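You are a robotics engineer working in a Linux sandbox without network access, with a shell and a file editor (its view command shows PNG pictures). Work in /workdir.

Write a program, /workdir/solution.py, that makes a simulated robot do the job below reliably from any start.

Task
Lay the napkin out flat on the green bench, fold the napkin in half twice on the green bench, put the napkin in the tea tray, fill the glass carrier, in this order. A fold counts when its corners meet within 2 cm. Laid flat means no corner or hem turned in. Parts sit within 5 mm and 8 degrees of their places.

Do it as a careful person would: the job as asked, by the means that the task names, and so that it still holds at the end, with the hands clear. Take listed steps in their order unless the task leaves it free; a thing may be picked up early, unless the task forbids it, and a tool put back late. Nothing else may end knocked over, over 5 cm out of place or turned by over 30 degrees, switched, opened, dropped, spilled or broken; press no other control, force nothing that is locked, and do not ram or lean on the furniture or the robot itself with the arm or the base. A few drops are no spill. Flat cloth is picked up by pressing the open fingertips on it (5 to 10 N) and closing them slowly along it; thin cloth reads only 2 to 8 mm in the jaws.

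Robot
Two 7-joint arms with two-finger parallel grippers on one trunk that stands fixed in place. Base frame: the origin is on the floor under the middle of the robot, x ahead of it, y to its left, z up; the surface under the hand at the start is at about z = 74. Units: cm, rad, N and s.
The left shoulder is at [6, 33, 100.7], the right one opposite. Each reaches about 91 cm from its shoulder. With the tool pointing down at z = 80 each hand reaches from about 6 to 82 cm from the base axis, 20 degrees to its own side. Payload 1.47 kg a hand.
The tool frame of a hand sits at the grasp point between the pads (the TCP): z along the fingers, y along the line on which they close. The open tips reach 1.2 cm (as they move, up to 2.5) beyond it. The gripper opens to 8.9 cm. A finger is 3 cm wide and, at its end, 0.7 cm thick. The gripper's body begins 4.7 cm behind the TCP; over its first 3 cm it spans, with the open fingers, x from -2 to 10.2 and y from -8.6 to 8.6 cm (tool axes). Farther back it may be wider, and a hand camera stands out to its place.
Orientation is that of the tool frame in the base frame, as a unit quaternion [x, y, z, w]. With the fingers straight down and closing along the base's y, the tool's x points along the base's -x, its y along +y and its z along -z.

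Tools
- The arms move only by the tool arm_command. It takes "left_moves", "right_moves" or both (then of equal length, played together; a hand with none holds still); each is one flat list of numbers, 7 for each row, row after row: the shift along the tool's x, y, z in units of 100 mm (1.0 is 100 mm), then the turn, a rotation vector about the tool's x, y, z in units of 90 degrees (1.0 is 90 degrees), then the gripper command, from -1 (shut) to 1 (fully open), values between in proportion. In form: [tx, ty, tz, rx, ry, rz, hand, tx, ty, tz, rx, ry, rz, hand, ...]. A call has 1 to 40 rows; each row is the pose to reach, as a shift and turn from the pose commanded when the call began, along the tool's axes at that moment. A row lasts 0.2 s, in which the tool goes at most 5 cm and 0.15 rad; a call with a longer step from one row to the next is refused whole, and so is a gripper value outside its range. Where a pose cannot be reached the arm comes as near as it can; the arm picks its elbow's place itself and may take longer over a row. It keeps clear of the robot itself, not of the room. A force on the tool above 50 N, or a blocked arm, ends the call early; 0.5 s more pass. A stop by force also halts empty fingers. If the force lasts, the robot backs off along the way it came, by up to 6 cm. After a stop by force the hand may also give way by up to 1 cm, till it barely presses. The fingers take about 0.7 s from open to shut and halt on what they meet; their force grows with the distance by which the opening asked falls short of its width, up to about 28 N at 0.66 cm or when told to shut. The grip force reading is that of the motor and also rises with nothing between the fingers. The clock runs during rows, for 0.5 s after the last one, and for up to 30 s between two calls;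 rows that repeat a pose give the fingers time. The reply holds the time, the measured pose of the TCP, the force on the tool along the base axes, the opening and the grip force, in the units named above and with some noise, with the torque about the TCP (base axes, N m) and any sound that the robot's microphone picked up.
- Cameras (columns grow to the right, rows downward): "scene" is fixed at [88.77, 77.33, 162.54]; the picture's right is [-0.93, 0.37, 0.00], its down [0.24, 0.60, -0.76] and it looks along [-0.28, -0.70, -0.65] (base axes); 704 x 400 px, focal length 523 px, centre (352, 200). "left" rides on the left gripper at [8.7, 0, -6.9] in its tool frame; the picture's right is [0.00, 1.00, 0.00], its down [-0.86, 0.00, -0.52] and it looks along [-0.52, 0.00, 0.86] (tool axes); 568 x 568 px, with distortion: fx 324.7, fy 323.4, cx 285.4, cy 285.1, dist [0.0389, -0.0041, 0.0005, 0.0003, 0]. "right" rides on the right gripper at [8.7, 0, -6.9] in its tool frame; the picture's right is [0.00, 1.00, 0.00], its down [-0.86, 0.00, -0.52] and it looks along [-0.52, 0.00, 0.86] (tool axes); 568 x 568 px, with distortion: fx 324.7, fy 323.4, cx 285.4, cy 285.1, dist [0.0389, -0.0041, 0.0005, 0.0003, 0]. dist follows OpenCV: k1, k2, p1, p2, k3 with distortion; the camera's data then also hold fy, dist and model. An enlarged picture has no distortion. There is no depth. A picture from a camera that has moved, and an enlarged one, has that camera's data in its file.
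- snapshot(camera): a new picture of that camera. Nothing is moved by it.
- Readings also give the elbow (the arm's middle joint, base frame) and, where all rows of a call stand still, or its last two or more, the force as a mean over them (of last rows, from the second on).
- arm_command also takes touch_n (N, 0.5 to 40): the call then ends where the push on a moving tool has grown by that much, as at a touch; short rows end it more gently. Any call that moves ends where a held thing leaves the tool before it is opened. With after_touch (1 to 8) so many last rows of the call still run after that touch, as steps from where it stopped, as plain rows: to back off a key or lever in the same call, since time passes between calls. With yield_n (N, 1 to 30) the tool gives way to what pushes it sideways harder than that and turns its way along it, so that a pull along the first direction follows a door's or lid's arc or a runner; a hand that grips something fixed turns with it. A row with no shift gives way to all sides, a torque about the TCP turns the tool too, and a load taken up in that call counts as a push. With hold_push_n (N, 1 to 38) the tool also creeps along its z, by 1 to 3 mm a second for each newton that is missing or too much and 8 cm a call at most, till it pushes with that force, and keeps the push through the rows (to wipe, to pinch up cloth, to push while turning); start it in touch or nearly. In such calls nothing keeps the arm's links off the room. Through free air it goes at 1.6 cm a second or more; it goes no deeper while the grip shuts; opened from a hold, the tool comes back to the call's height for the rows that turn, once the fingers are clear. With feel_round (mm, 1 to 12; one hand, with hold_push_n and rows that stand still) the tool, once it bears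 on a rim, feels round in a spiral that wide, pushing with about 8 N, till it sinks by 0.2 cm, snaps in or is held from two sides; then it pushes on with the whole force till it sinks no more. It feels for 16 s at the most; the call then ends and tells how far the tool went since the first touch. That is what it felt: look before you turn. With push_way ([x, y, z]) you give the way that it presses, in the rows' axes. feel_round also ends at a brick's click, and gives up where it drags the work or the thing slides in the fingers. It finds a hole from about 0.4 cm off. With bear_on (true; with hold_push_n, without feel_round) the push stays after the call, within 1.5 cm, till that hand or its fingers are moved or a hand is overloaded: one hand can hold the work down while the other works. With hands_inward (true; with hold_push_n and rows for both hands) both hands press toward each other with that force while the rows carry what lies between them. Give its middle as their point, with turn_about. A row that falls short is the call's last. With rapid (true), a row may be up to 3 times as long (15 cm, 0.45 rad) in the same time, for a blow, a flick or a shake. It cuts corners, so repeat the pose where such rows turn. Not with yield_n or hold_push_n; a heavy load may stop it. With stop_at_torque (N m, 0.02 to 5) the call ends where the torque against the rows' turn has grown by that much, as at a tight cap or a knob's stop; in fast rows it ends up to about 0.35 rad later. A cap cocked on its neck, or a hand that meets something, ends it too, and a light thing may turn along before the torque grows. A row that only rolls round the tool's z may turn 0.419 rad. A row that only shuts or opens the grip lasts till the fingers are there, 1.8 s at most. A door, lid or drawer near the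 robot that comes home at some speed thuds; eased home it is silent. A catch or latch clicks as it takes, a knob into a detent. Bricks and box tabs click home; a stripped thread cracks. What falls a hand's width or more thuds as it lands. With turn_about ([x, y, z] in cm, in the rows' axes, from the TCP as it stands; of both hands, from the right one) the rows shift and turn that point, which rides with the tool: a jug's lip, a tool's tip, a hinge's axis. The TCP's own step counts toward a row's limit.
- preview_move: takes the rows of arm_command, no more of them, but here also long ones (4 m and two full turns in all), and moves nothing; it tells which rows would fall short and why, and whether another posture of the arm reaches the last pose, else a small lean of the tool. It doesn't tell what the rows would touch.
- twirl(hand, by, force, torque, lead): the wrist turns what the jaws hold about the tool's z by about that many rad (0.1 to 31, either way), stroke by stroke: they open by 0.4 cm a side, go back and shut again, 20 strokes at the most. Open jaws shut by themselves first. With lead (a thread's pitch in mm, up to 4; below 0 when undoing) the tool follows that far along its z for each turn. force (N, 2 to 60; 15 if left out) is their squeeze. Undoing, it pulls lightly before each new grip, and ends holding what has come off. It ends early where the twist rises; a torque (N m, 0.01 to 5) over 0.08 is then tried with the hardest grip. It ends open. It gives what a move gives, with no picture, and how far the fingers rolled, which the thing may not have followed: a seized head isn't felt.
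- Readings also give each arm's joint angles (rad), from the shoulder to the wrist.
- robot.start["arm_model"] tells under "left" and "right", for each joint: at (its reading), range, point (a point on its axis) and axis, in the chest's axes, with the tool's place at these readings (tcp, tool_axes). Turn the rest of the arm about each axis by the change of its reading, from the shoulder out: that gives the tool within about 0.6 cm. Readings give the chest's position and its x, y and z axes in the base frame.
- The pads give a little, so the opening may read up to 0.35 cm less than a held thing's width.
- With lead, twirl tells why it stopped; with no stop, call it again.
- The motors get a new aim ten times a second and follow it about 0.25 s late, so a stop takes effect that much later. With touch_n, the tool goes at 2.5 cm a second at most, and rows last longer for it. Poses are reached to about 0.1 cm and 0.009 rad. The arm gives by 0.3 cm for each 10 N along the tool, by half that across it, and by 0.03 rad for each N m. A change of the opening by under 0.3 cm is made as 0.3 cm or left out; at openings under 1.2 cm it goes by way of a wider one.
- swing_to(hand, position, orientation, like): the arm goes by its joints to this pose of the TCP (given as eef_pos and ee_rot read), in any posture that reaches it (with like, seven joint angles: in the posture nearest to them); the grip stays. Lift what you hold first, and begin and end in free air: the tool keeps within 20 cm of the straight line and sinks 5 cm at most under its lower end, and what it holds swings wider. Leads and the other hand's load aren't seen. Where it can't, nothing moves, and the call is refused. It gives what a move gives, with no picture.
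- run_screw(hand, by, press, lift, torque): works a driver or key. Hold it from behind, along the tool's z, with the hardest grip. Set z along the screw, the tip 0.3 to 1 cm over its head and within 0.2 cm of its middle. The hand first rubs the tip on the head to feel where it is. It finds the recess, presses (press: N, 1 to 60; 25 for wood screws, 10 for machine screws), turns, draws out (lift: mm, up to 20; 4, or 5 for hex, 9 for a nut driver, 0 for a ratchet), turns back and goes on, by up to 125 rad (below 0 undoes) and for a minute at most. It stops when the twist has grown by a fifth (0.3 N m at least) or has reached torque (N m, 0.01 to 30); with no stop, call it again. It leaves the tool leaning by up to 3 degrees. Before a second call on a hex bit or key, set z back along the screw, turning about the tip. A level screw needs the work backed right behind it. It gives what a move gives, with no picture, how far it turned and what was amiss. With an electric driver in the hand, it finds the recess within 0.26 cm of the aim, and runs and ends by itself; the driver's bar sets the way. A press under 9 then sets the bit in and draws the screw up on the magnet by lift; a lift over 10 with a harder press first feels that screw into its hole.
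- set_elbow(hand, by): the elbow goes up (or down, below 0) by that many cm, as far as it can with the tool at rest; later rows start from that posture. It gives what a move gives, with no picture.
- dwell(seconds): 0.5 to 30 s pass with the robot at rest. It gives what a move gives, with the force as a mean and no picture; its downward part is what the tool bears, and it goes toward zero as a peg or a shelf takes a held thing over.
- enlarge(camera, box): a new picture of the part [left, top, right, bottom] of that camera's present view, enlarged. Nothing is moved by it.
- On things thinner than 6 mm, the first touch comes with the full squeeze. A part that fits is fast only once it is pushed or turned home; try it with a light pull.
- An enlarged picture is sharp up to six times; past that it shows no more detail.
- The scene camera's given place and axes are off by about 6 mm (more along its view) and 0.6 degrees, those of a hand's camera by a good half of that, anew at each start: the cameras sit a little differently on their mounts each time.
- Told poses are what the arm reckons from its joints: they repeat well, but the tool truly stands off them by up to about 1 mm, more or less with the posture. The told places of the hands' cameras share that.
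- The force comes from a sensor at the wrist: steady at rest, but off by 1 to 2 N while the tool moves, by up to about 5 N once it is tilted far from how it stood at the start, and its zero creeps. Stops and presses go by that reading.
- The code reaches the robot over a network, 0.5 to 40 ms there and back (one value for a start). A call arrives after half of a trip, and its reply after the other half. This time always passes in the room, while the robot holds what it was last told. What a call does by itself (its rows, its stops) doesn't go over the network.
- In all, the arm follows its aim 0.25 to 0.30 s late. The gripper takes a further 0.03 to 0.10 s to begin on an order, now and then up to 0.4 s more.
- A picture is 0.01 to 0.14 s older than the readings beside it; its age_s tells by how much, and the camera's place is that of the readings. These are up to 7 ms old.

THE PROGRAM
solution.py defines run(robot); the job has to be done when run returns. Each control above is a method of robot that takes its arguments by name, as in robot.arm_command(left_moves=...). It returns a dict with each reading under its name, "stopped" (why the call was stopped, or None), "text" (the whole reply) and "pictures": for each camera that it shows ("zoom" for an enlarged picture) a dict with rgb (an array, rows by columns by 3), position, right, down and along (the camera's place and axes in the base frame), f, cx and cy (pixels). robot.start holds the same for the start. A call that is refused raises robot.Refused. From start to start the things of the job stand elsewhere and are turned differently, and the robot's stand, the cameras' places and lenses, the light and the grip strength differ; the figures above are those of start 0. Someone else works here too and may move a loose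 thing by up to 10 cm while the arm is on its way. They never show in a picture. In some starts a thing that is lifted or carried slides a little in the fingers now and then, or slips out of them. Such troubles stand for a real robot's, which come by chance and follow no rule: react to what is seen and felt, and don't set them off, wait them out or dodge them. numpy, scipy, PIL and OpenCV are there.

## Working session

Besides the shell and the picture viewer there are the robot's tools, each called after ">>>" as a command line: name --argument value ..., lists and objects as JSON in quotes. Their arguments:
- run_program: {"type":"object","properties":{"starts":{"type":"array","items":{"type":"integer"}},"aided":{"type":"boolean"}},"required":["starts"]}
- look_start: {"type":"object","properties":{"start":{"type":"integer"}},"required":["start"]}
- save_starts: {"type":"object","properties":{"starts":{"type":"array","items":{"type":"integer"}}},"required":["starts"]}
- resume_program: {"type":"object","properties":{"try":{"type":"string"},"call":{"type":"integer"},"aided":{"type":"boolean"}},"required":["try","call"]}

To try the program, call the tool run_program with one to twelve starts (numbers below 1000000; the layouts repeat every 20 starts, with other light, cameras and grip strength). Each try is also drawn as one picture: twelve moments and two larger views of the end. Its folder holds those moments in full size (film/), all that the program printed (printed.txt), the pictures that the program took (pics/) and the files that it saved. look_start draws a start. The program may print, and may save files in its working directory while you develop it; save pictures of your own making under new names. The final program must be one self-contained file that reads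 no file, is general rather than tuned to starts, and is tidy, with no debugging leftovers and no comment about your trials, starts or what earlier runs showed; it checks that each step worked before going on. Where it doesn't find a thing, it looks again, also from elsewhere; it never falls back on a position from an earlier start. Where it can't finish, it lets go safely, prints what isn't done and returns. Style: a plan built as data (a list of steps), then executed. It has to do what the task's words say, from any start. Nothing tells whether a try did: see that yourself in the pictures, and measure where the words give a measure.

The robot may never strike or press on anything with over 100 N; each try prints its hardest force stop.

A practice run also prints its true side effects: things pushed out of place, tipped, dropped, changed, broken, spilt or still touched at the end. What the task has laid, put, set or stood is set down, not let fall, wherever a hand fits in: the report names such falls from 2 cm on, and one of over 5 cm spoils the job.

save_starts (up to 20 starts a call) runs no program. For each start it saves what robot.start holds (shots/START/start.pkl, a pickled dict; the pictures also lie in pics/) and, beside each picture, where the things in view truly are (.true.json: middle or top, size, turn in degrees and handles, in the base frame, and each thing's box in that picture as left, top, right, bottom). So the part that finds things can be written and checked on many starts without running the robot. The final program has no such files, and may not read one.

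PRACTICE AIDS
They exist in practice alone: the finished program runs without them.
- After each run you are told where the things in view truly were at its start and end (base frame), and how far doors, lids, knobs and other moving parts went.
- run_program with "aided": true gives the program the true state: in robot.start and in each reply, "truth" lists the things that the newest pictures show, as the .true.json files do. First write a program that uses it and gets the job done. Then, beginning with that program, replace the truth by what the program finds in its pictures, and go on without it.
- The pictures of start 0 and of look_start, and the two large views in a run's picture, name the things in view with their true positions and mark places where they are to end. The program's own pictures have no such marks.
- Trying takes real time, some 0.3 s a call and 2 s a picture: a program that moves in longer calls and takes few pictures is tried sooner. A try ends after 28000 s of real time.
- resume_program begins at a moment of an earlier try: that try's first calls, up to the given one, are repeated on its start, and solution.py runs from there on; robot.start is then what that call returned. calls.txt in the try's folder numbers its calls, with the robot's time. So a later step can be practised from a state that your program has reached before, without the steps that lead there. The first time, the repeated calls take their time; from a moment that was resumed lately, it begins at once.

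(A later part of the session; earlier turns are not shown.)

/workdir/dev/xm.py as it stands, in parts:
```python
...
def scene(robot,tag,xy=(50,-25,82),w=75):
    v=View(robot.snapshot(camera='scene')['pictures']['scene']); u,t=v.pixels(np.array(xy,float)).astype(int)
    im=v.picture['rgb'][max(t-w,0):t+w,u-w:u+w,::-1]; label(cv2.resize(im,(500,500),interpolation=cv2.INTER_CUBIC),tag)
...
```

```bash
cd /workdir && cat dev/xm.py dev/x4.py dev/chain.py dev/opt2.py dev/mock.py dev/t3.py dev/short.py dev/sheet.py | cut -c1-260; ls runs/021_start0 runs/021_start0/* | head -60
```

```text
import os
EXP={}
ZOOMS=[]
def sheet(cols=4,w=380):
    ims=[cv2.resize(i,(w,w),interpolation=cv2.INTER_AREA) for i in ZOOMS]; ims+=[np.zeros_like(ims[0])]*(-len(ims)%cols)
    cv2.imwrite('zooms.jpg',np.vstack([np.hstack(ims[i:i+cols]) for i in range(0,len(ims),cols)]))
def label(im,tag):
    cv2.putText(im,tag,(3,18),0,0.7,(0,255,255),2,cv2.LINE_AA); ZOOMS.append(im)
def pic(arms,h,xy,tag,half=9):
    c=Cloth(Map(arms.look(h),np.array(xy[:2]),half,BENCH+0.2,cell=half/250)); label(draw_cloth(c,truth=own()),tag)
def scene(robot,tag,xy=(50,-25,82),w=75):
    v=View(robot.snapshot(camera='scene')['pictures']['scene']); u,t=v.pixels(np.array(xy,float)).astype(int)
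    im=v.picture['rgb'][max(t-w,0):t+w,u-w:u+w,::-1]; label(cv2.resize(im,(500,500),interpolation=cv2.INTER_CUBIC),tag)
def top(arms,xy,tag,half=22,height=36):
    b=Bench(arms); b.napkin=np.array(xy[:2]); v=b.view('right',np.array(xy[:2]),height,b.handy_yaws('right'))
    c=Cloth(Map(v,np.array(xy[:2]),half,BENCH+0.2,cell=half/250)); label(draw_cloth(c,truth=own()),tag); trace_truth(tag)
def pinch(arms,spots,opening,push=7,rows=8):
    poses={h:Pose(0,0,0,yaw,*(lean*unit(yaw)),opening).over(0).tip_at(np.array(xy[:2])) for h,(xy,yaw,lean) in spots.items()}
    arms.travel({h:p.over(4) for h,p in poses.items()})
    arms.move({h:p.over(1.2) for h,p in poses.items()},{**{h:p.over(0) for h,p in poses.items()},'step':.5})
    d={h:arms.pose(h) for h in poses}
    arms.move({**d,'rows':3},{**{h:p.but(grip=0.0) for h,p in d.items()},'rows':rows},hold_push_n=push)
    w=[arms.width(h) for h in d]
    arms.move({h:p.but(grip=0.0).over(2.5) for h,p in d.items()},step=1.5)
    trace('pinch',opening,push,w,[arms.width(h) for h in d])
    return all(arms.width(h)>0.07 for h in d)
def iron(arms,hands,opening,push=4,rows=6):
    arms.move({**{h:arms.pose(h).over(0.1) for h in hands},'step':.8})
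    d={h:arms.pose(h) for h in hands}
    arms.move({**d,'rows':2},{**{h:p.but(grip=opening) for h,p in d.items()},'rows':rows},hold_push_n=push)
    trace('iron',[(arms.pose(h).z,arms.force(h)) for h in hands])
    arms.move({h:arms.pose(h).over(4) for h in hands},step=2)
def lay_over(arms,line,yaws,top,end,drop,lean=25):
    way=(end-top)/norm(end-top)
    def poses(mid,height,l): return {h:tips_pose(h,mid+o,height,yaws[h],0.0,-l*way) for h,o in line.items()}
    arms.move(*[{**poses(top+(end-top)*s,0.5+(drop-0.5)*(1-s**1.3),lean*s),'step':2.0} for s in np.linspace(0,1,8)])
    now={h:tips_pose(h,arms.pose(h).tip[:2],0.35,yaws[h],2.5,-lean*way) for h in line}
    away={h:p.but(xy=p.xy+2.0*way,z=p.z+2.0) for h,p in now.items()}
    arms.move({**now,'rows':3},{**away,'step':1.0},{h:p.but(z=p.z+5) for h,p in away.items()})
def run(robot):
    robot=Spy(robot); arms=Arms(robot); robot.snapshot(camera='right'); trace_truth('start')
    C=own()[:,:2]; top(arms,C.mean(0),'start')
    # corner pinches, closing along the far hem
    u=(C[0]-C[3])/norm(C[0]-C[3]); a=heading(u); n=unit(a+90)
    spots={'left':(C[0]-3.35*u+1.6*n,a+90,0),'right':(C[3]+3.35*u+1.6*n,a+90,0)}
    spots['left']=(spots['left'][0],a+90,-14)
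    pinch(arms,spots,5.0)
    arms.move({h:arms.pose(h).over(7).but(xy=arms.pose(h).xy+1.5*n) for h in HANDS},step=2); pic(arms,'right',C[3]+4*u,'held',12); trace_truth('held')
    arms.move({h:arms.pose(h).over(1).but(xy=arms.pose(h).xy-1.5*n) for h in HANDS},step=2)
    iron(arms,HANDS,5.6)
    pic(arms,'right',C[3]+2*u,'ironed r'); pic(arms,'left',C[0]-2*u,'ironed l'); trace_truth('ironed')
    C=own()[:,:2]; L=(C[0]+C[1])/2; R=(C[2]+C[3])/2; u=(L-R)/norm(L-R); a=heading(u)
    ok=pinch(arms,{'left':(L-2.5*u,a,0),'right':(R+2.5*u,a+180,0)},5.4)
    line={'left':13.8*unit(90),'right':-13.8*unit(90)}; yaws={'left':90,'right':270}; mid=(L+R)/2
    arms.move({h:tips_pose(h,mid+o,12,yaws[h]) for h,o in line.items()},{h:tips_pose(h,mid+(13,0)+o,19,yaws[h]) for h,o in line.items()},step=3)
    scene(robot,'hung'); trace_truth('hung')
    lay_over(arms,line,yaws,mid+(13,0),mid-(8,0),19)
    top(arms,mid,'fold1')
    C=own()[:,:2]; L=(C[0]+C[1])/2; R=(C[2]+C[3])/2; u=(L-R)/norm(L-R); a=heading(u); mid=(L+R)/2+8.2*unit(a+90)
    pinch(arms,{'right':(mid,a+90,0)},7.0,push=9)
    arms.move({'right':tips_pose('right',mid,10,180)},step=2); scene(robot,'half up'); trace_truth('half')
    arms.move({'right':tips_pose('right',mid+(0,10),20,180)},step=3); scene(robot,'hung'); trace_truth('hung'); pic(arms,'right',mid+(0,10),'hung',20)
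    lay_over(arms,{'right':np.zeros(2)},{'right':180},mid+(0,10),mid-(0,11),20)
    top(arms,mid,'fold2',16,28)
    sheet()
import numpy as np, math, itertools
H=1.675
def rows(start,stops):
    """stops: (x,z,step,minrows) -> samples at 0.2 s"""
    out=[np.array(start,float)]
    for x,z,step,*m in stops:
        g=np.array([x,z],float); a=out[-1]; n=max(m[0] if m else 1,math.ceil(np.linalg.norm(g-a)/step))
        out+=[a+(g-a)*(k+1)/n for k in range(n)]
    return np.array(out)
def simulate(trajs,N=18,drag=0.0,bend=2.0,mu=0.6,curl=0.0,T=4.0,dt=4e-4,keep=None,damp=0.3):
    B=len(trajs); t=np.arange(0,T,dt)
    hand=np.stack([np.stack([np.interp(t,np.arange(len(r))*0.2,r[:,k]) for k in (0,1)],-1) for r in trajs],1)
    from scipy.ndimage import gaussian_filter1d
    hand=gaussian_filter1d(np.concatenate([np.repeat(hand[:1],600,0),hand]),0.07/dt,axis=0,mode='nearest')
    drag,bend,curl=(np.broadcast_to(np.array(v,float),(B,))[:,None] for v in (drag,bend,curl))
    rest=np.zeros((B,N-1)); rest[:,-2:]=np.radians(curl)/2
    ang=-np.pi/2+np.concatenate([np.zeros((B,1)),np.cumsum(rest,1)],1)
    p=hand[0][:,None]+np.concatenate([np.zeros((B,1,2)),np.cumsum(H*np.stack([np.cos(ang),np.sin(ang)],-1),1)],1); v=np.zeros_like(p)
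    K=981*bend**3/H/H   # per node mass: EI/(m) = g c^3 /H ; hinge stiffness EI/H
    touch=np.full((B,4),np.nan); film=[]
    for i in range(len(hand)):
        e=p[:,1:]-p[:,:-1]; L=np.linalg.norm(e,axis=-1,keepdims=True); u=e/L; n=np.stack([-u[...,1],u[...,0]],-1)
        dv=v[:,1:]-v[:,:-1]
        f=(1.2e6*(L-H)+150*(dv*u).sum(-1,keepdims=True))*u
        a=np.zeros_like(p); a[:,:-1]+=f; a[:,1:]-=f; a[...,1]-=981
        th=np.arctan2(u[:,:-1,0]*u[:,1:,1]-u[:,:-1,1]*u[:,1:,0],(u[:,:-1]*u[:,1:]).sum(-1)); w=(dv*n).sum(-1)/H
        rest=np.clip(rest,th-0.52,th+0.52)
        tq=K*((th-rest)+0.01*(w[:,1:]-w[:,:-1])); s=np.zeros((B,N)); s[:,:-1]+=tq; s[:,1:]-=tq
        g=s[...,None]*n/H; a[:,1:]+=g; a[:,:-1]-=g
        vm=(v[:,1:]+v[:,:-1])/2; vn=(vm*n).sum(-1); d=(-drag*vn*np.abs(vn))[...,None]*n/2; a[:,1:]+=d; a[:,:-1]+=d
        v+=dt*(a-damp*v)
        hit=(p[...,1]+dt*v[...,1]<0); dn=np.where(hit,-p[...,1]/dt-v[...,1],0).clip(0)
        new=hit[:,-3:].any(1)&np.isnan(touch[:,0])
        if new.any():
            back=p[:,-6]-p[:,-3]; touch[new]=np.stack([v[:,-1,0],v[:,-1,1],np.degrees(np.arctan2(back[:,1],-back[:,0])),p[:,-1,0]],-1)[new]
        v[...,1]+=dn; v[...,0]-=np.sign(v[...,0])*np.minimum(np.abs(v[...,0]),mu*dn)
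        v[:,0]=(hand[i]-p[:,0])/dt; p=p+dt*v
        if keep is not None and i%250==0: film.append(p.copy())
    return p,touch,film
def draw(film,idx,name):
    import cv2
    ims=[]
    for b in idx:
        im=np.full((260,440,3),255,np.uint8)
        for k,p in enumerate(film):
            c=cv2.applyColorMap(np.uint8([[255*k/len(film)]]),cv2.COLORMAP_JET)[0,0].tolist()
            cv2.polylines(im,[np.int32(np.stack([(p[b,:,0]+8)*5.5,250-p[b,:,1]*5.5],-1))],False,c,1,cv2.LINE_AA)
        cv2.putText(im,str(b),(3,15),0,0.5,(0,0,0)); ims.append(im)
    ims+=[ims[0]*0]*(-len(ims)%3)
    cv2.imwrite(name,np.vstack([np.hstack(ims[i:i+3]) for i in range(0,len(ims),3)]))
if __name__=='__main__':
    L=30.2
    T={ 'now':rows((14,L+6),[(44,L+1.5,11),(24,L/2+3,11),(6,6,11),(0,4,2.5),(0,.6,1.2)]),
        'now_short':rows((14,L+6),[(32,L+1.5,11),(18,L/2+3,11),(6,6,11),(0,4,2.5),(0,.6,1.2)]),
        'late':rows((14,L+3),[(42,L+3,14),(28,L+1,14),(6,6,13),(0,4,2.5),(0,.6,1.2)]),
        'late_short':rows((4,L+3),[(32,L+3,14),(18,L-1,14),(6,6,13),(0,4,2.5),(0,.6,1.2)]),
        'pause':rows((14,L+3),[(42,L+3,14),(42,L+3,14),(28,L-1,14),(6,6,13),(0,4,2.5),(0,.6,1.2)]),
        'noswing':rows((44,L+1),[(30,L,14),(6,6,13),(0,4,2.5),(0,.6,1.2)])}
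    P=list(itertools.product(T,(0,0.03,0.1),(0,-70,-110)))
    p,touch,film=simulate([T[a] for a,_,_ in P],drag=[d for _,d,_ in P],curl=[c for _,_,c in P],bend=1.5,keep=1,T=3.2)
    for k,(q,t,e) in enumerate(zip(P,touch,p)): print(k,q,t.round(),'tip x %.1f'%e[-1,0],'last link',np.degrees(np.arctan2(*(e[-1]-e[-2])[::-1])).round())
    draw(film,[k for k,q in enumerate(P) if q[2]==0 and q[1]<0.05],'/workdir/viz/a.jpg')
import sys; sys.path.insert(0,'/workdir/dev')
from chain import *
def traj(run,L,dz,v):
    n1=max(2,round((run-14)/8.5)); e=(run-30)
    if v==0: mid=[(run-12,L+4+dz),(run-12.5-0.35*e,L-9+dz*.7),(11+0.2*e,12)]
    if v==1: mid=[(run-11,L+3+dz),(run-12.5-0.35*e,L-8+dz*.7),(12+0.25*e,13)]
    if v==2: mid=[(run-11,L+2+dz),(run-13-0.4*e,L-9+dz*.7),(11+0.2*e,12)]
    return rows((14,L+3+dz),[(run,L+3+dz,99,n1)]+[(*m,99) for m in mid]+[(0,4,2.5),(0,.6,1.2)])
N=17; L=N*H
E=list(itertools.product((0,0.03,0.1),(-1.5,1.5),(40,-120),(1.5,2.2)))
for run in (28,32,36,40,44):
  for v in (0,1,2):
    T=[traj(run,L,e[1],v) for e in E]
    p,t,_=simulate(T,N=N,drag=[e[0] for e in E],curl=[e[2] for e in E],bend=[e[3] for e in E],T=3.6)
    e=np.diff(p,axis=1); rev=(e[...,0]<0).sum(1)
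    print(run,v,'maxstep %.1f'%np.linalg.norm(np.diff(T[-1],axis=0),axis=1).max(),'folded',(rev>0).sum(),'slack %.1f %.1f'%((L-p[:,-1,0]).mean(),(L-p[:,-1,0]).max()),'vx %.0f %.0f'%(t[:,0].mean(),t[:,0].max()),'ang %.0f %.0f'%(t[:,2].mean(),t[:,2].max()))
exec(open('/workdir/solution.py').read())
import pickle,sys,json,glob,copy
sys.path.insert(0,'/workdir/dev'); from vx import loadpic
os.chdir('/workdir/viz')
QUIET=[False]
_tr=trace
def trace(*a):
    if not QUIET[0]: print(*a)
def save(im,tag): pass
def trace_move(arms,goal):
    for h,p in goal.items():
        if not within_reach(h,p): print('      (out of model reach)',h,p.numbers)
    g=gap_between({h:arms.pose(h) for h in HANDS})
    if g<2: print('      (gap)',g,[arms.pose(h).numbers for h in HANDS])
class Mock:
    class Refused(Exception): pass
    def __init__(s,n=4):
        s.start=pickle.load(open(f'/workdir/shots/{n}/start.pkl','rb')); s.r={k:v for k,v in s.start.items() if k!='pictures'}; s.r['text']=''; s.r['stopped']=None; s.pic=None; s.t=0; s.thick=0.2
    def set(s,h,place,axes):
        s.r=copy.deepcopy(s.r); s.r[h+'_eef_pos']=list(place); s.r[h+'_ee_rot']=list(Rotation.from_matrix(axes).as_quat())
        lean=axes[:2,2]/np.sinc(np.arccos(np.clip(-axes[2,2],-1,1))/np.pi)*180/np.pi
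        yaw=-heading((Pose(0,0,0,0,*lean).axes.T@axes)[:2,0]); sg=1 if h=='left' else -1
        s.r[h+'_joint angles']=[0,0,0,2,0,1,sg*np.radians(wrap(yaw-bearing(h,np.array(place[:2]))-180))]
    def arm_command(s,**kw):
        for h in HANDS:
            if h+'_moves' in kw:
                rows=np.reshape(kw[h+'_moves'],(-1,7)); row=rows[3 if 'touch_n' in kw and len(rows)>3 else -1]; ax=Rotation.from_quat(s.r[h+'_ee_rot']).as_matrix()
                d=np.diff(np.vstack([np.zeros(7),rows]),axis=0); lim=3 if kw.get('rapid') else 1
                if norm(d[:,:3]).max()>0.5*lim or norm(d[:,3:6]).max()*np.pi/2>0.15*lim: print('      (too long a row)',norm(d[:,:3]).max(),norm(d[:,3:6]).max()*np.pi/2)
                s.set(h,np.array(s.r[h+'_eef_pos'])+10*ax@row[:3],ax@Rotation.from_rotvec(row[3:6]*np.pi/2).as_matrix())
                s.r[h+'_gripper_width']=max((row[6]+1)/2*OPEN,s.thick); n=len(rows)
        s.t+=0.2*n+0.5; s.r['time_s']=s.t
        return s.r
    def swing_to(s,hand,position,orientation,like): s.set(hand,position,Rotation.from_quat(orientation).as_matrix()); return s.r
    def dwell(s,seconds): return s.r
    def snapshot(s,camera): return {'pictures':{camera:s.pic}}
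def setup(n):
    r=Mock(n); arms=Arms(r); b=Bench(arms); T=json.load(open(glob.glob(f'/workdir/shots/{n}/pics/*scene.true.json')[0]))['things']
    for t in T:
        if t['name']=='tea tray' and 'centre' in t: b.tray=np.array([*t['centre'][:2],wrap(t['yaw'],90)])
        if t['name']=='glass carrier': b.carrier=np.array([*t['centre'][:2],wrap(t['yaw'],90)])
        if t['name']=='chai glass': b.glasses.append(np.array(t['centre'][:2]))
        if t['name']=='napkin': b.napkin=np.array(t['centre'][:2]); b.front=b.napkin[0]-21.7
    return r,arms,b
exec(open('/workdir/dev/mock.py').read())
k=0
for run,n in (('020',9),('020',6),('020',7),('020',11),('020',2)):
  for f in sorted(glob.glob(f'/workdir/runs/{run}_start{n}/pics/*right.png'))[3:]:
    p=loadpic(f)
    if p['position'][2]<115: continue
    r,arms,b=setup(n); r.pic=p; s=Spreader(arms,b); s.centre,s.turn=b.free_spot(); k+=1; EXP['keeper']=HANDS[0]
    c=Cloth(Map(View(p),s.centre,28,BENCH+.2)); t=_time.time()
    if not c.found: continue
    print('==',run,n,f[-14:],s.centre,s.turn,'area %.2f'%(c.area/NAPKIN**2)); ch=s.choose(c); t1=_time.time()-t
    QUIET[0]=True
    if ch: s.take_and_lay(*ch)
    QUIET[0]=False; print('   %.1f s  %.1f s sim %.0f'%(t1,_time.time()-t,r.t),list(s.held))
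    if s.held: s.choose(c); s.lay_by_one()
import sys,re
run=sys.argv[1]
for s in sys.argv[2].split(','):
    out=[]
    for l in open(f'/workdir/runs/{run}_start{s}/log.txt'):
        t=l.split()[0]
        if ' seen area' in l: out.append('['+(l.split(']] ')[-1].split()[0] if ']]' in l else '?')+']')
        elif ' holds ' in l: out.append('h%.0f/%s'%(float(l.split()[2]),l.split()[3][:3])+''.join(x[0] for x in re.findall(r'(left|right):',l)))
        elif 'lifted' in l: out.append(l.split('lifted ')[1].strip().replace(' ',''))
        elif 'taut' in l: out.append('t%.0f'%float(l.split()[2]))
        elif '!!' in l and 'changed by as much' not in l: out.append('!!('+l.split('!!')[1].strip()[:70]+')')
        elif 'FLAT' in l or 'FAIL' in l or 'refused' in l: out.append(l.strip()[:60])
    print(s+':',' '.join(out))
import glob,sys,cv2,numpy as np
# sheet.py run starts(comma) n scale [tag] [first]
run,starts,n,sc=sys.argv[1],sys.argv[2].split(','),int(sys.argv[3]),float(sys.argv[4]); tag=sys.argv[5] if len(sys.argv)>5 else 'top'; first=int(sys.argv[6]) if len(sys.argv)>6 else 1
rows=[]; W=int(560*sc)
for s in starts:
    fs=sorted(glob.glob(f'/workdir/runs/{run}_start{s}/d*_{tag}*.jpg'))[first:][:n]
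    ims=[cv2.resize(cv2.imread(f),(W,W),interpolation=cv2.INTER_AREA) for f in fs]
    ims+=[np.zeros((W,W,3),np.uint8)]*(n-len(ims)); r=np.hstack(ims); cv2.putText(r,str(s),(3,16),0,0.6,(0,255,255),2); rows.append(r)
cv2.imwrite('/workdir/viz/a.jpg',np.vstack(rows))
runs/021_start0/calls.txt
runs/021_start0/d01_top.jpg
runs/021_start0/d02_aim.jpg
runs/021_start0/d03_top.jpg
runs/021_start0/d04_aim.jpg
runs/021_start0/d05_top.jpg
runs/021_start0/film.png
runs/021_start0/log.txt
runs/021_start0/moves.txt
runs/021_start0/printed.txt
runs/021_start0/solution.py

runs/021_start0:
calls.txt
d01_top.jpg
d02_aim.jpg
d03_top.jpg
d04_aim.jpg
d05_top.jpg
film
film.png
log.txt
moves.txt
pics
printed.txt
solution.py

runs/021_start0/film:
00_0s.png
01_7s.png
02_7s.png
03_12s.png
04_18s.png
05_24s.png
06_24s.png
07_32s.png
08_38s.png
09_44s.png
10_44s.png
11_46s.png

runs/021_start0/pics:
000_left.json
000_left.png
000_right.json
000_right.png
000_scene.json
000_scene.png
003_right.json
003_right.png
006_right.json
006_right.png
016_left.json
016_left.png
019_left.json
019_left.png
034_right.json
034_right.png
```

```bash
cd /workdir && python3 dev/short.py 021 0,1,2,3,4,5,6,7,8,9,10,11 && python3 dev/sheet.py 021 0,2,4,6,8,10 7 0.45 top 0 && cat runs/021_start0/log.txt | cut -c1-300
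```

```text
0: [0.17] h30/Nonr [0.2] [0.42] h7/0.0lr [0.2] t26 [0.98] 46 FLAT
1: [0.17] h31/Nonl [0.25] [0.38] h29/8.0lr [0.43] h27/188lr [0.32,0.25] t27 [0.62] h27/188lr [0.32] t27 [0.32] h26/188lr [0.29] t32 [0.41] 112 FAIL the napkin did not come to lie flat
2: [0.17] h30/Nonr [0.0] [0.17] h47/Nonr [0.77] [0.36] h13/188lr [0.39] h21/188lr [0.27,0.32] t23 [0.56] h6/188lr [0.32] t23 [0.58] [0.58] h6/188lr [0.27,0.2] t27 [0.49] [0.49] 109 FAIL the napkin did not come to lie flat
3: [0.17] h30/Nonl [0.2] [0.44] h25/180lr [0.27] t29 [0.5] h23/180lr [0.27] t29 [0.52] h23/180lr [0.27] t25 [0.52] h21/180lr [0.54] 107 FAIL the napkin did not come to lie flat
4: [0.17] h30/Nonr [0.23] [0.29] h26/0.0lr [0.34] h24/180lr [0.51] h27/180lr [0.36] h14/0.0lr [0.28] t36 [0.64] h23/0.0lr [0.92,0.23] t28 [0.62] h23/0.0lr [0.47] 108 FAIL the napkin did not come to lie flat
5: [0.17] h30/Nonl [0.23] [0.36] h26/180lr [0.36] t30 [0.7] h15/0.0lr [0.74] h2/0.0lr [1.07,0.21] t25 [0.87] h1/0.0lr [1.07,0.21] t23 [0.89] 101 FAIL the napkin did not come to lie flat
6: [0.17] h30/Nonr [0.22] [0.73] h7/180lr [0.53] h4/180lr [0.22] t26 [0.94] h4/180lr [0.14,0.22] t25 [0.99] 78 FLAT
7: [0.17] h32/Nonl [0.16] [0.29] h33/180lr [0.31] h29/180lr [0.7,1.09] t26 [0.49] h25/180lr [0.2] t36 [0.36] h25/0.0lr [0.35,1.01] t24 [0.73] 119 FAIL the napkin did not come to lie flat
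8: [0.17] h30/Nonr [0.24] [0.35] h25/0.0lr [0.38] h24/180lr [0.35] h26/180lr [0.44] h23/180lr [0.61] t32 [0.53] h13/0.0lr [0.54] h8/0.0lr [0.2,0.37] t21 [0.74] 104 FAIL the napkin did not come to lie flat
9: [0.17] h31/Nonl [0.2] [0.5] h25/180lr [0.24] t25 [0.48] h27/0.0lr [0.2] t31 [0.78] h6/0.0lr [0.28] t26 [0.67] h9/180lr [0.69] h13/180lr [0.2,0.24] t31 [0.93] 125 FAIL the napkin did not come to lie flat
10: [0.17] h30/Nonr [0.25] [0.34] h25/180lr [0.42] h31/0.0lr [0.43] h17/0.0lr [0.43] [0.43] h11/180lr [0.2,0.25] t21 [0.81] h3/180lr !!(stopped in row 2 (right hand): the held thing left the tool; the comma) [0.2,0.07] !!(stopped in row 2 (right hand): the held thing left the tool; the comma) [0.82] h12/180lr [0.2] t26 [0.98] 122 FLAT
11: [0.17] h31/Nonl [0.26] [0.35] h31/180lr [0.37] h29/0.0lr [0.16,0.29] t33 [0.42] h8/180lr [0.26] t27 !!(stopped in row 10 (left hand): the held thing left the tool; the comma) [0.39] h26/180lr [0.26] t29 [0.67] 117 FAIL the napkin did not come to lie flat
0 {rows: 4, more: 0.6, iron: 4, slack: 0.8, tries: 14, until: 100, keeper: right, flings: 4, twists: [0, 70, -70, 140]}
4 seen area 206 whole True call 3 truth [[53.4, -18.5, 74.1], [42.5, -25.2, 74.6], [46.4, -17.5, 75.2], [53.2, -22.6, 78.9]] 0.17 81.2
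4 holds 30.46 None {right: ([42.06, -25.04], 0.92, 1, [65., 0., 0.], 155)}
7 aim right [0.28 0.61] [0.94]
12 lifted [0.2]
18 kite 1 run 54 call 11 truth [[44.6, -19.3, 74.1], [33.8, -32.9, 77.2], [62.6, -27.8, 74.1], [67.9, -6.4, 74.1]] 0.42 79.3
21 seen area 478 whole False call 13 truth [[44.6, -19.3, 74.1], [33.8, -32.9, 77.2], [62.6, -27.8, 74.1], [67.9, -6.4, 74.1]] 0.42 79.2
21 holds 7.01 0.0 {left: ([62.56, -27.56], 0.92, 0, [109., 11., -33.], 19), right: ([29.89, -31.01], 0.92, 1, [74., 0., -0.], 164)}
24 aim left [0.07 -0.25] [0.93]
28 lifted [0.2]
34 !! stopped in row 4 (left hand): the force on the tool changed by as much as was asked; the c [48.7 -0.45 113.23 180. 5.5 -5.27 0.] [48.82 -39.34 113.09 179.77 0. 0. 0.]
34 taut 25.93 [[0.5, -2.1, -0.1], [-0.2, 1.9, 0.]] [0.2, 0.2]
34 hung call 20 truth [[43.6, -37.0, 83.6], [51.3, -34.3, 109.8], [50.0, -6.3, 109.5], [47.9, -4.8, 81.7]] 0.17 111.8
38 laid [[64., -31.7], [64.1, -7.9]] call 21 truth [[34.7, -38.3, 74.1], [66.5, -33.0, 74.1], [65.1, -6.9, 74.1], [32.9, -4.4, 74.1]] 0.9 76.2
40 ironed [(76.53, [0.1, -0.1, 0.6]), (76.47, [0.2, 0.1, 0.])]
46 seen area 1135 whole True call 27 truth [[34.7, -38.3, 74.1], [67.3, -36.0, 74.1], [65.8, -3.3, 74.1], [32.5, -4.5, 74.1]] 0.98 74.8
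46 four corners [33.95 34.61 33.52 33.11] area 1.01 [(0.91, 0.0), (0.91, 0.0), (0.91, 0.23), (0.93, 0.25)]
46 FLAT
```

View /workdir/viz/a.jpg

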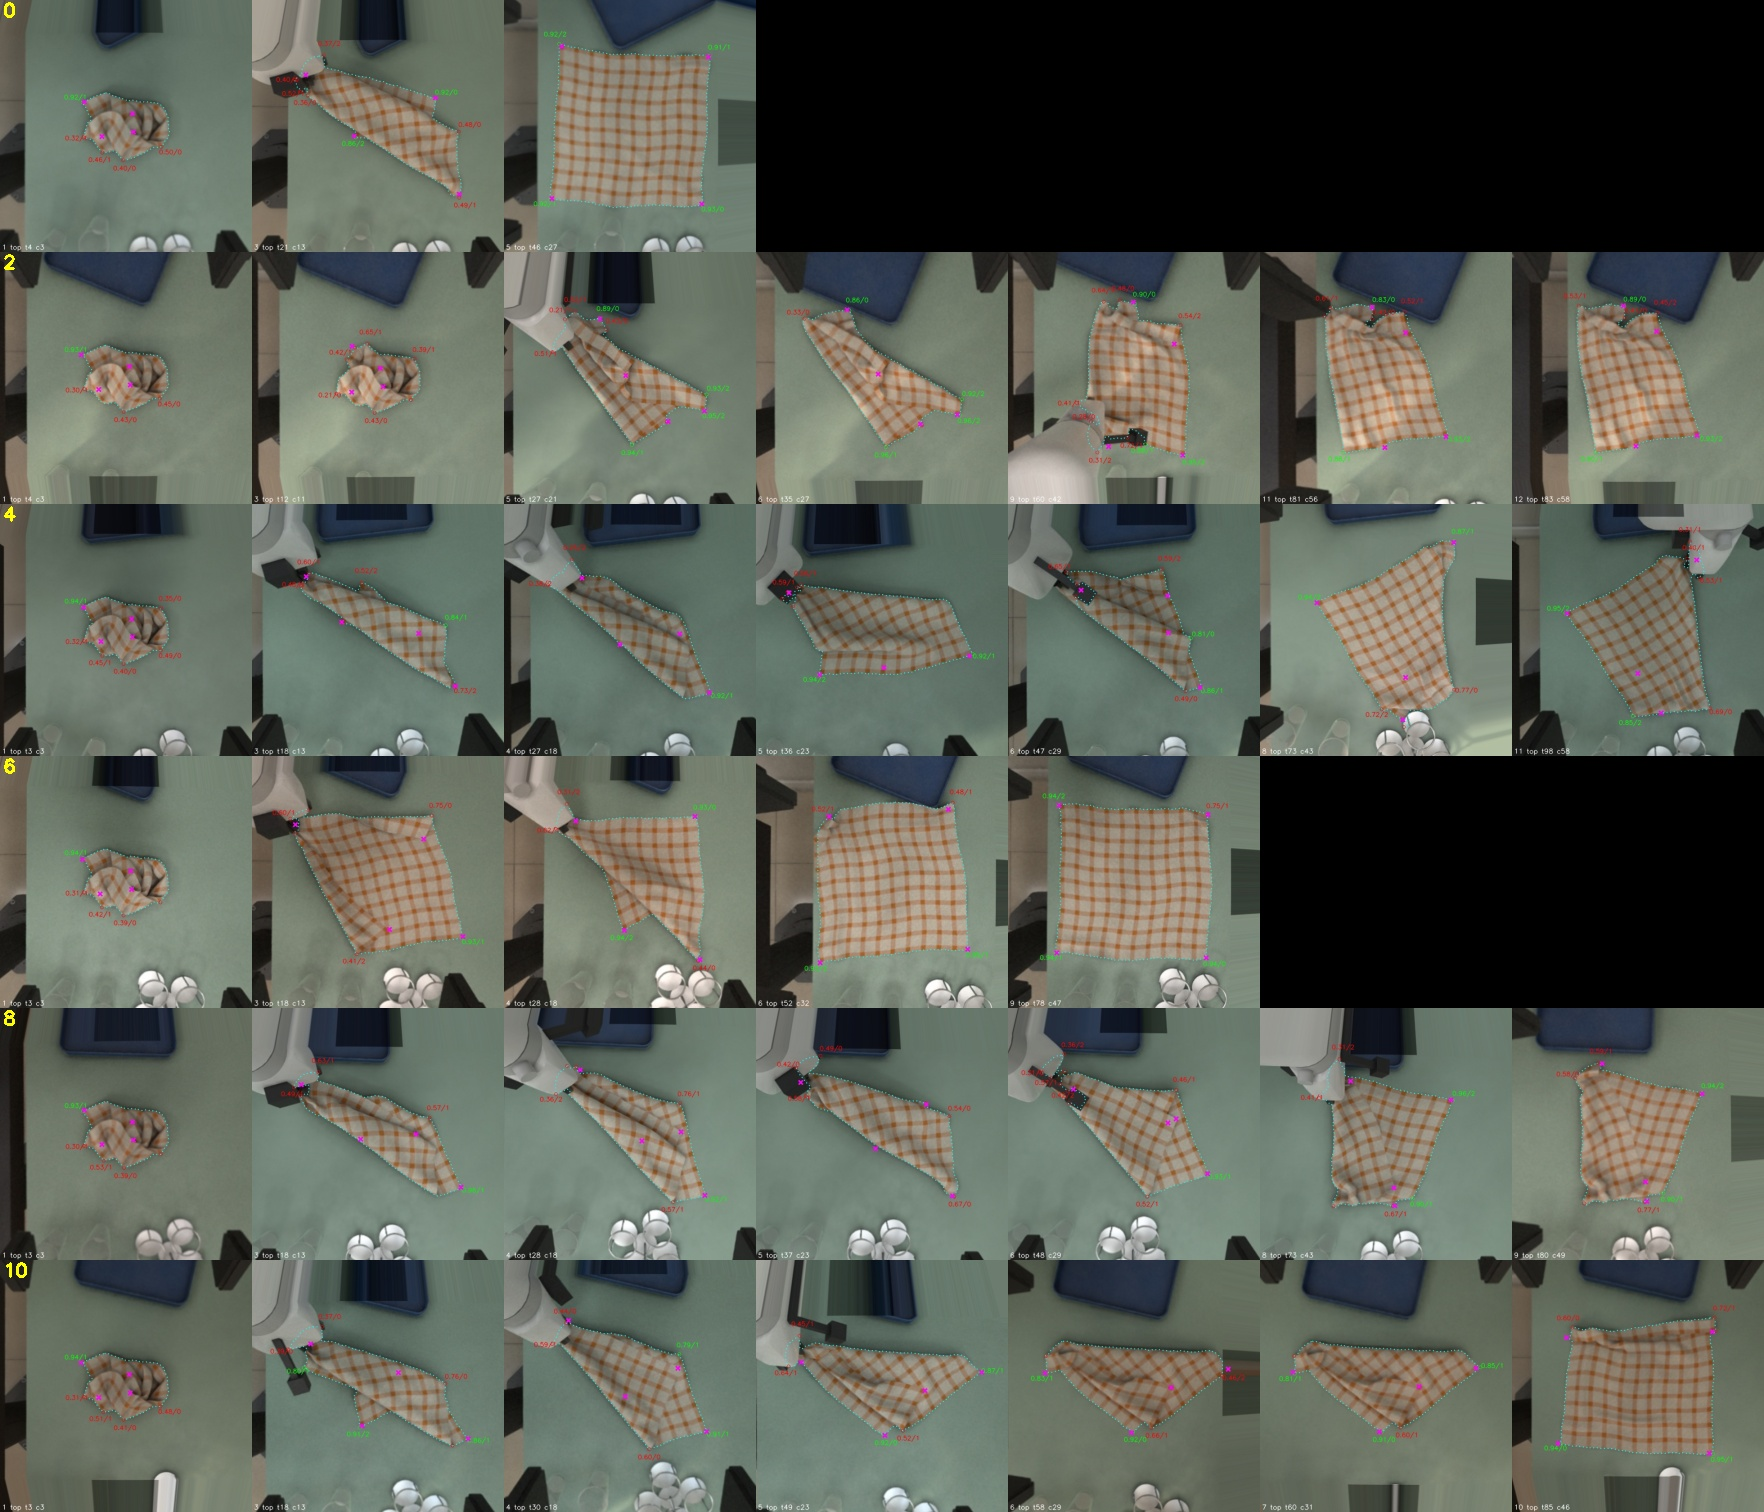

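```bash
cd /workdir && ls runs | grep 018; cat runs/018*/log.txt | cut -c1-220; grep -o "own_corners.\{0,400\}" shots/0/pics/*scene.true.json | head -2; python3 -c "
import json,glob
T=json.load(open(glob.glob('shots/0/pics/*scene.true.json')[0]))
print({k:v for k,v in T.items() if k!='things'})
for t in T['things']: print(t)
"
```

```text
018_start4
148 start call 1 truth [[66.6, -9.5, 74.1], [33.2, -8.3, 74.1], [32.8, -40.1, 76.1], [64.5, -42.9, 74.1]] 0.97 76.1
149 start call 3 truth [[66.6, -9.5, 74.1], [33.2, -8.3, 74.1], [32.8, -40.1, 76.1], [64.5, -42.9, 74.1]] 0.97 76.1
163 pinch 5.0 7 [0.64, 0.21] [0.6, 0.21]
164 held call 9 truth [[65.4, -13.0, 79.7], [34.2, -8.6, 74.1], [33.0, -40.8, 75.5], [63.2, -39.4, 79.6]] 0.87 82.4
170 iron [(76.52, [-0.6, 0.4, 2.]), (76.31, [0.2, -0.3, 2.4])]
172 ironed call 15 truth [[67.8, -10.9, 74.1], [34.1, -8.6, 74.1], [32.9, -40.7, 75.4], [65.4, -41.6, 74.1]] 0.95 75.4
184 pinch 5.4 7 [0.21, 0.21] [0.21, 0.21]
186 hung call 22 truth [[63.7, -8.7, 79.4], [60.4, -9.3, 79.9], [60.6, -41.1, 78.8], [62.6, -40.2, 77.9]] 0.09 95.9
198 fold1 call 27 truth [[55.5, -9.6, 74.4], [54.8, -11.2, 74.1], [54.3, -42.9, 74.1], [56.4, -41.7, 74.2]] 0.49 75.9
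212 pinch 7.0 9 [0.32] [0.32]
214 half call 33 truth [[55.1, -20.7, 74.1], [54.6, -21.3, 74.1], [56.0, -33.1, 74.1], [56.2, -31.7, 74.1]] 0.2 87.0
215 hung call 35 truth [[53.4, -12.8, 80.5], [52.6, -14.4, 80.7], [54.0, -14.2, 79.6], [55.0, -14.7, 81.2]] 0.06 97.0
224 fold2 call 41 truth [[54.1, -23.3, 74.8], [53.1, -24.4, 74.7], [55.0, -24.7, 75.2], [55.4, -26.5, 74.8]] 0.25 78.5
own_corners": [[53.4, -18.5, 74.1], [42.5, -25.2, 74.6], [46.4, -17.5, 75.2], [53.2, -22.6, 78.9]], "lies_open": 0.17, "box": [308, 173, 379, 211]}, {"name": "green bench", "top": [69.8, -19.8, 74.0], "size": [119.0, 79.0], "yaw": -90.0}, {"name": "tea tray", "top": [52.7, -52.9, 74.4], "size": [24.4, 24.4], "yaw": -117.0}, {"name": "glass carrier", "centre": [59.7, 10.3, 80.7], "size": [13.3, 13.3, 13.3], "
{'time_s': 0.0}
{'name': 'napkin', 'centre': [52.0, -20.0, 76.1], 'corners': [[42.8, -17.8, 75.0], [42.5, -25.2, 74.6], [60.3, -23.7, 74.8], [58.7, -15.9, 78.0]], 'top_z': 81.2, 'own_corners': [[53.4, -18.5, 74.1], [42.5, -25.2, 74.6], [46.4, -17.5, 75.2], [53.2, -22.6, 78.9]], 'lies_open': 0.17, 'box': [308, 173, 379, 211]}
{'name': 'green bench', 'top': [69.8, -19.8, 74.0], 'size': [119.0, 79.0], 'yaw': -90.0}
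{'name': 'tea tray', 'top': [52.7, -52.9, 74.4], 'size': [24.4, 24.4], 'yaw': -117.0}
{'name': 'glass carrier', 'centre': [59.7, 10.3, 80.7], 'size': [13.3, 13.3, 13.3], 'yaw': -94.0, 'tilt': 0, 'foot_top_z': [74.0, 87.3], 'box': [324, 245, 397, 320]}
{'name': 'chai glass', 'centre': [37.0, 4.2, 78.0], 'size': [5.5, 5.4, 8.0], 'yaw': -87.0, 'tilt': 0, 'foot_top_z': [74.0, 82.0], 'box': [431, 211, 455, 250]}
{'name': 'chai glass', 'centre': [38.1, 15.0, 78.0], 'size': [5.5, 5.4, 8.0], 'yaw': -108.0, 'tilt': 0, 'foot_top_z': [74.0, 82.0], 'box': [450, 244, 477, 284]}
{'name': 'chai glass', 'centre': [46.2, 1.4, 78.0], 'size': [5.5, 5.4, 8.0], 'yaw': -57.0, 'tilt': 0, 'foot_top_z': [74.0, 82.0], 'box': [388, 213, 413, 252]}
{'name': 'chai glass', 'centre': [46.2, 10.1, 78.0], 'size': [5.5, 5.4, 8.0], 'yaw': -86.0, 'tilt': 0, 'foot_top_z': [74.0, 82.0], 'box': [406, 238, 432, 279]}
{'name': 'tea tray', 'centre': [52.7, -52.9, 75.1], 'size': [25.0, 25.0, 2.2], 'yaw': -117.0, 'tilt': 0, 'foot_top_z': [74.0, 76.2], 'box': [253, 104, 347, 158]}
```

```bash
cd /workdir && cp runs/018*/zooms.jpg viz/a.jpg
```

```text
(no output)
```

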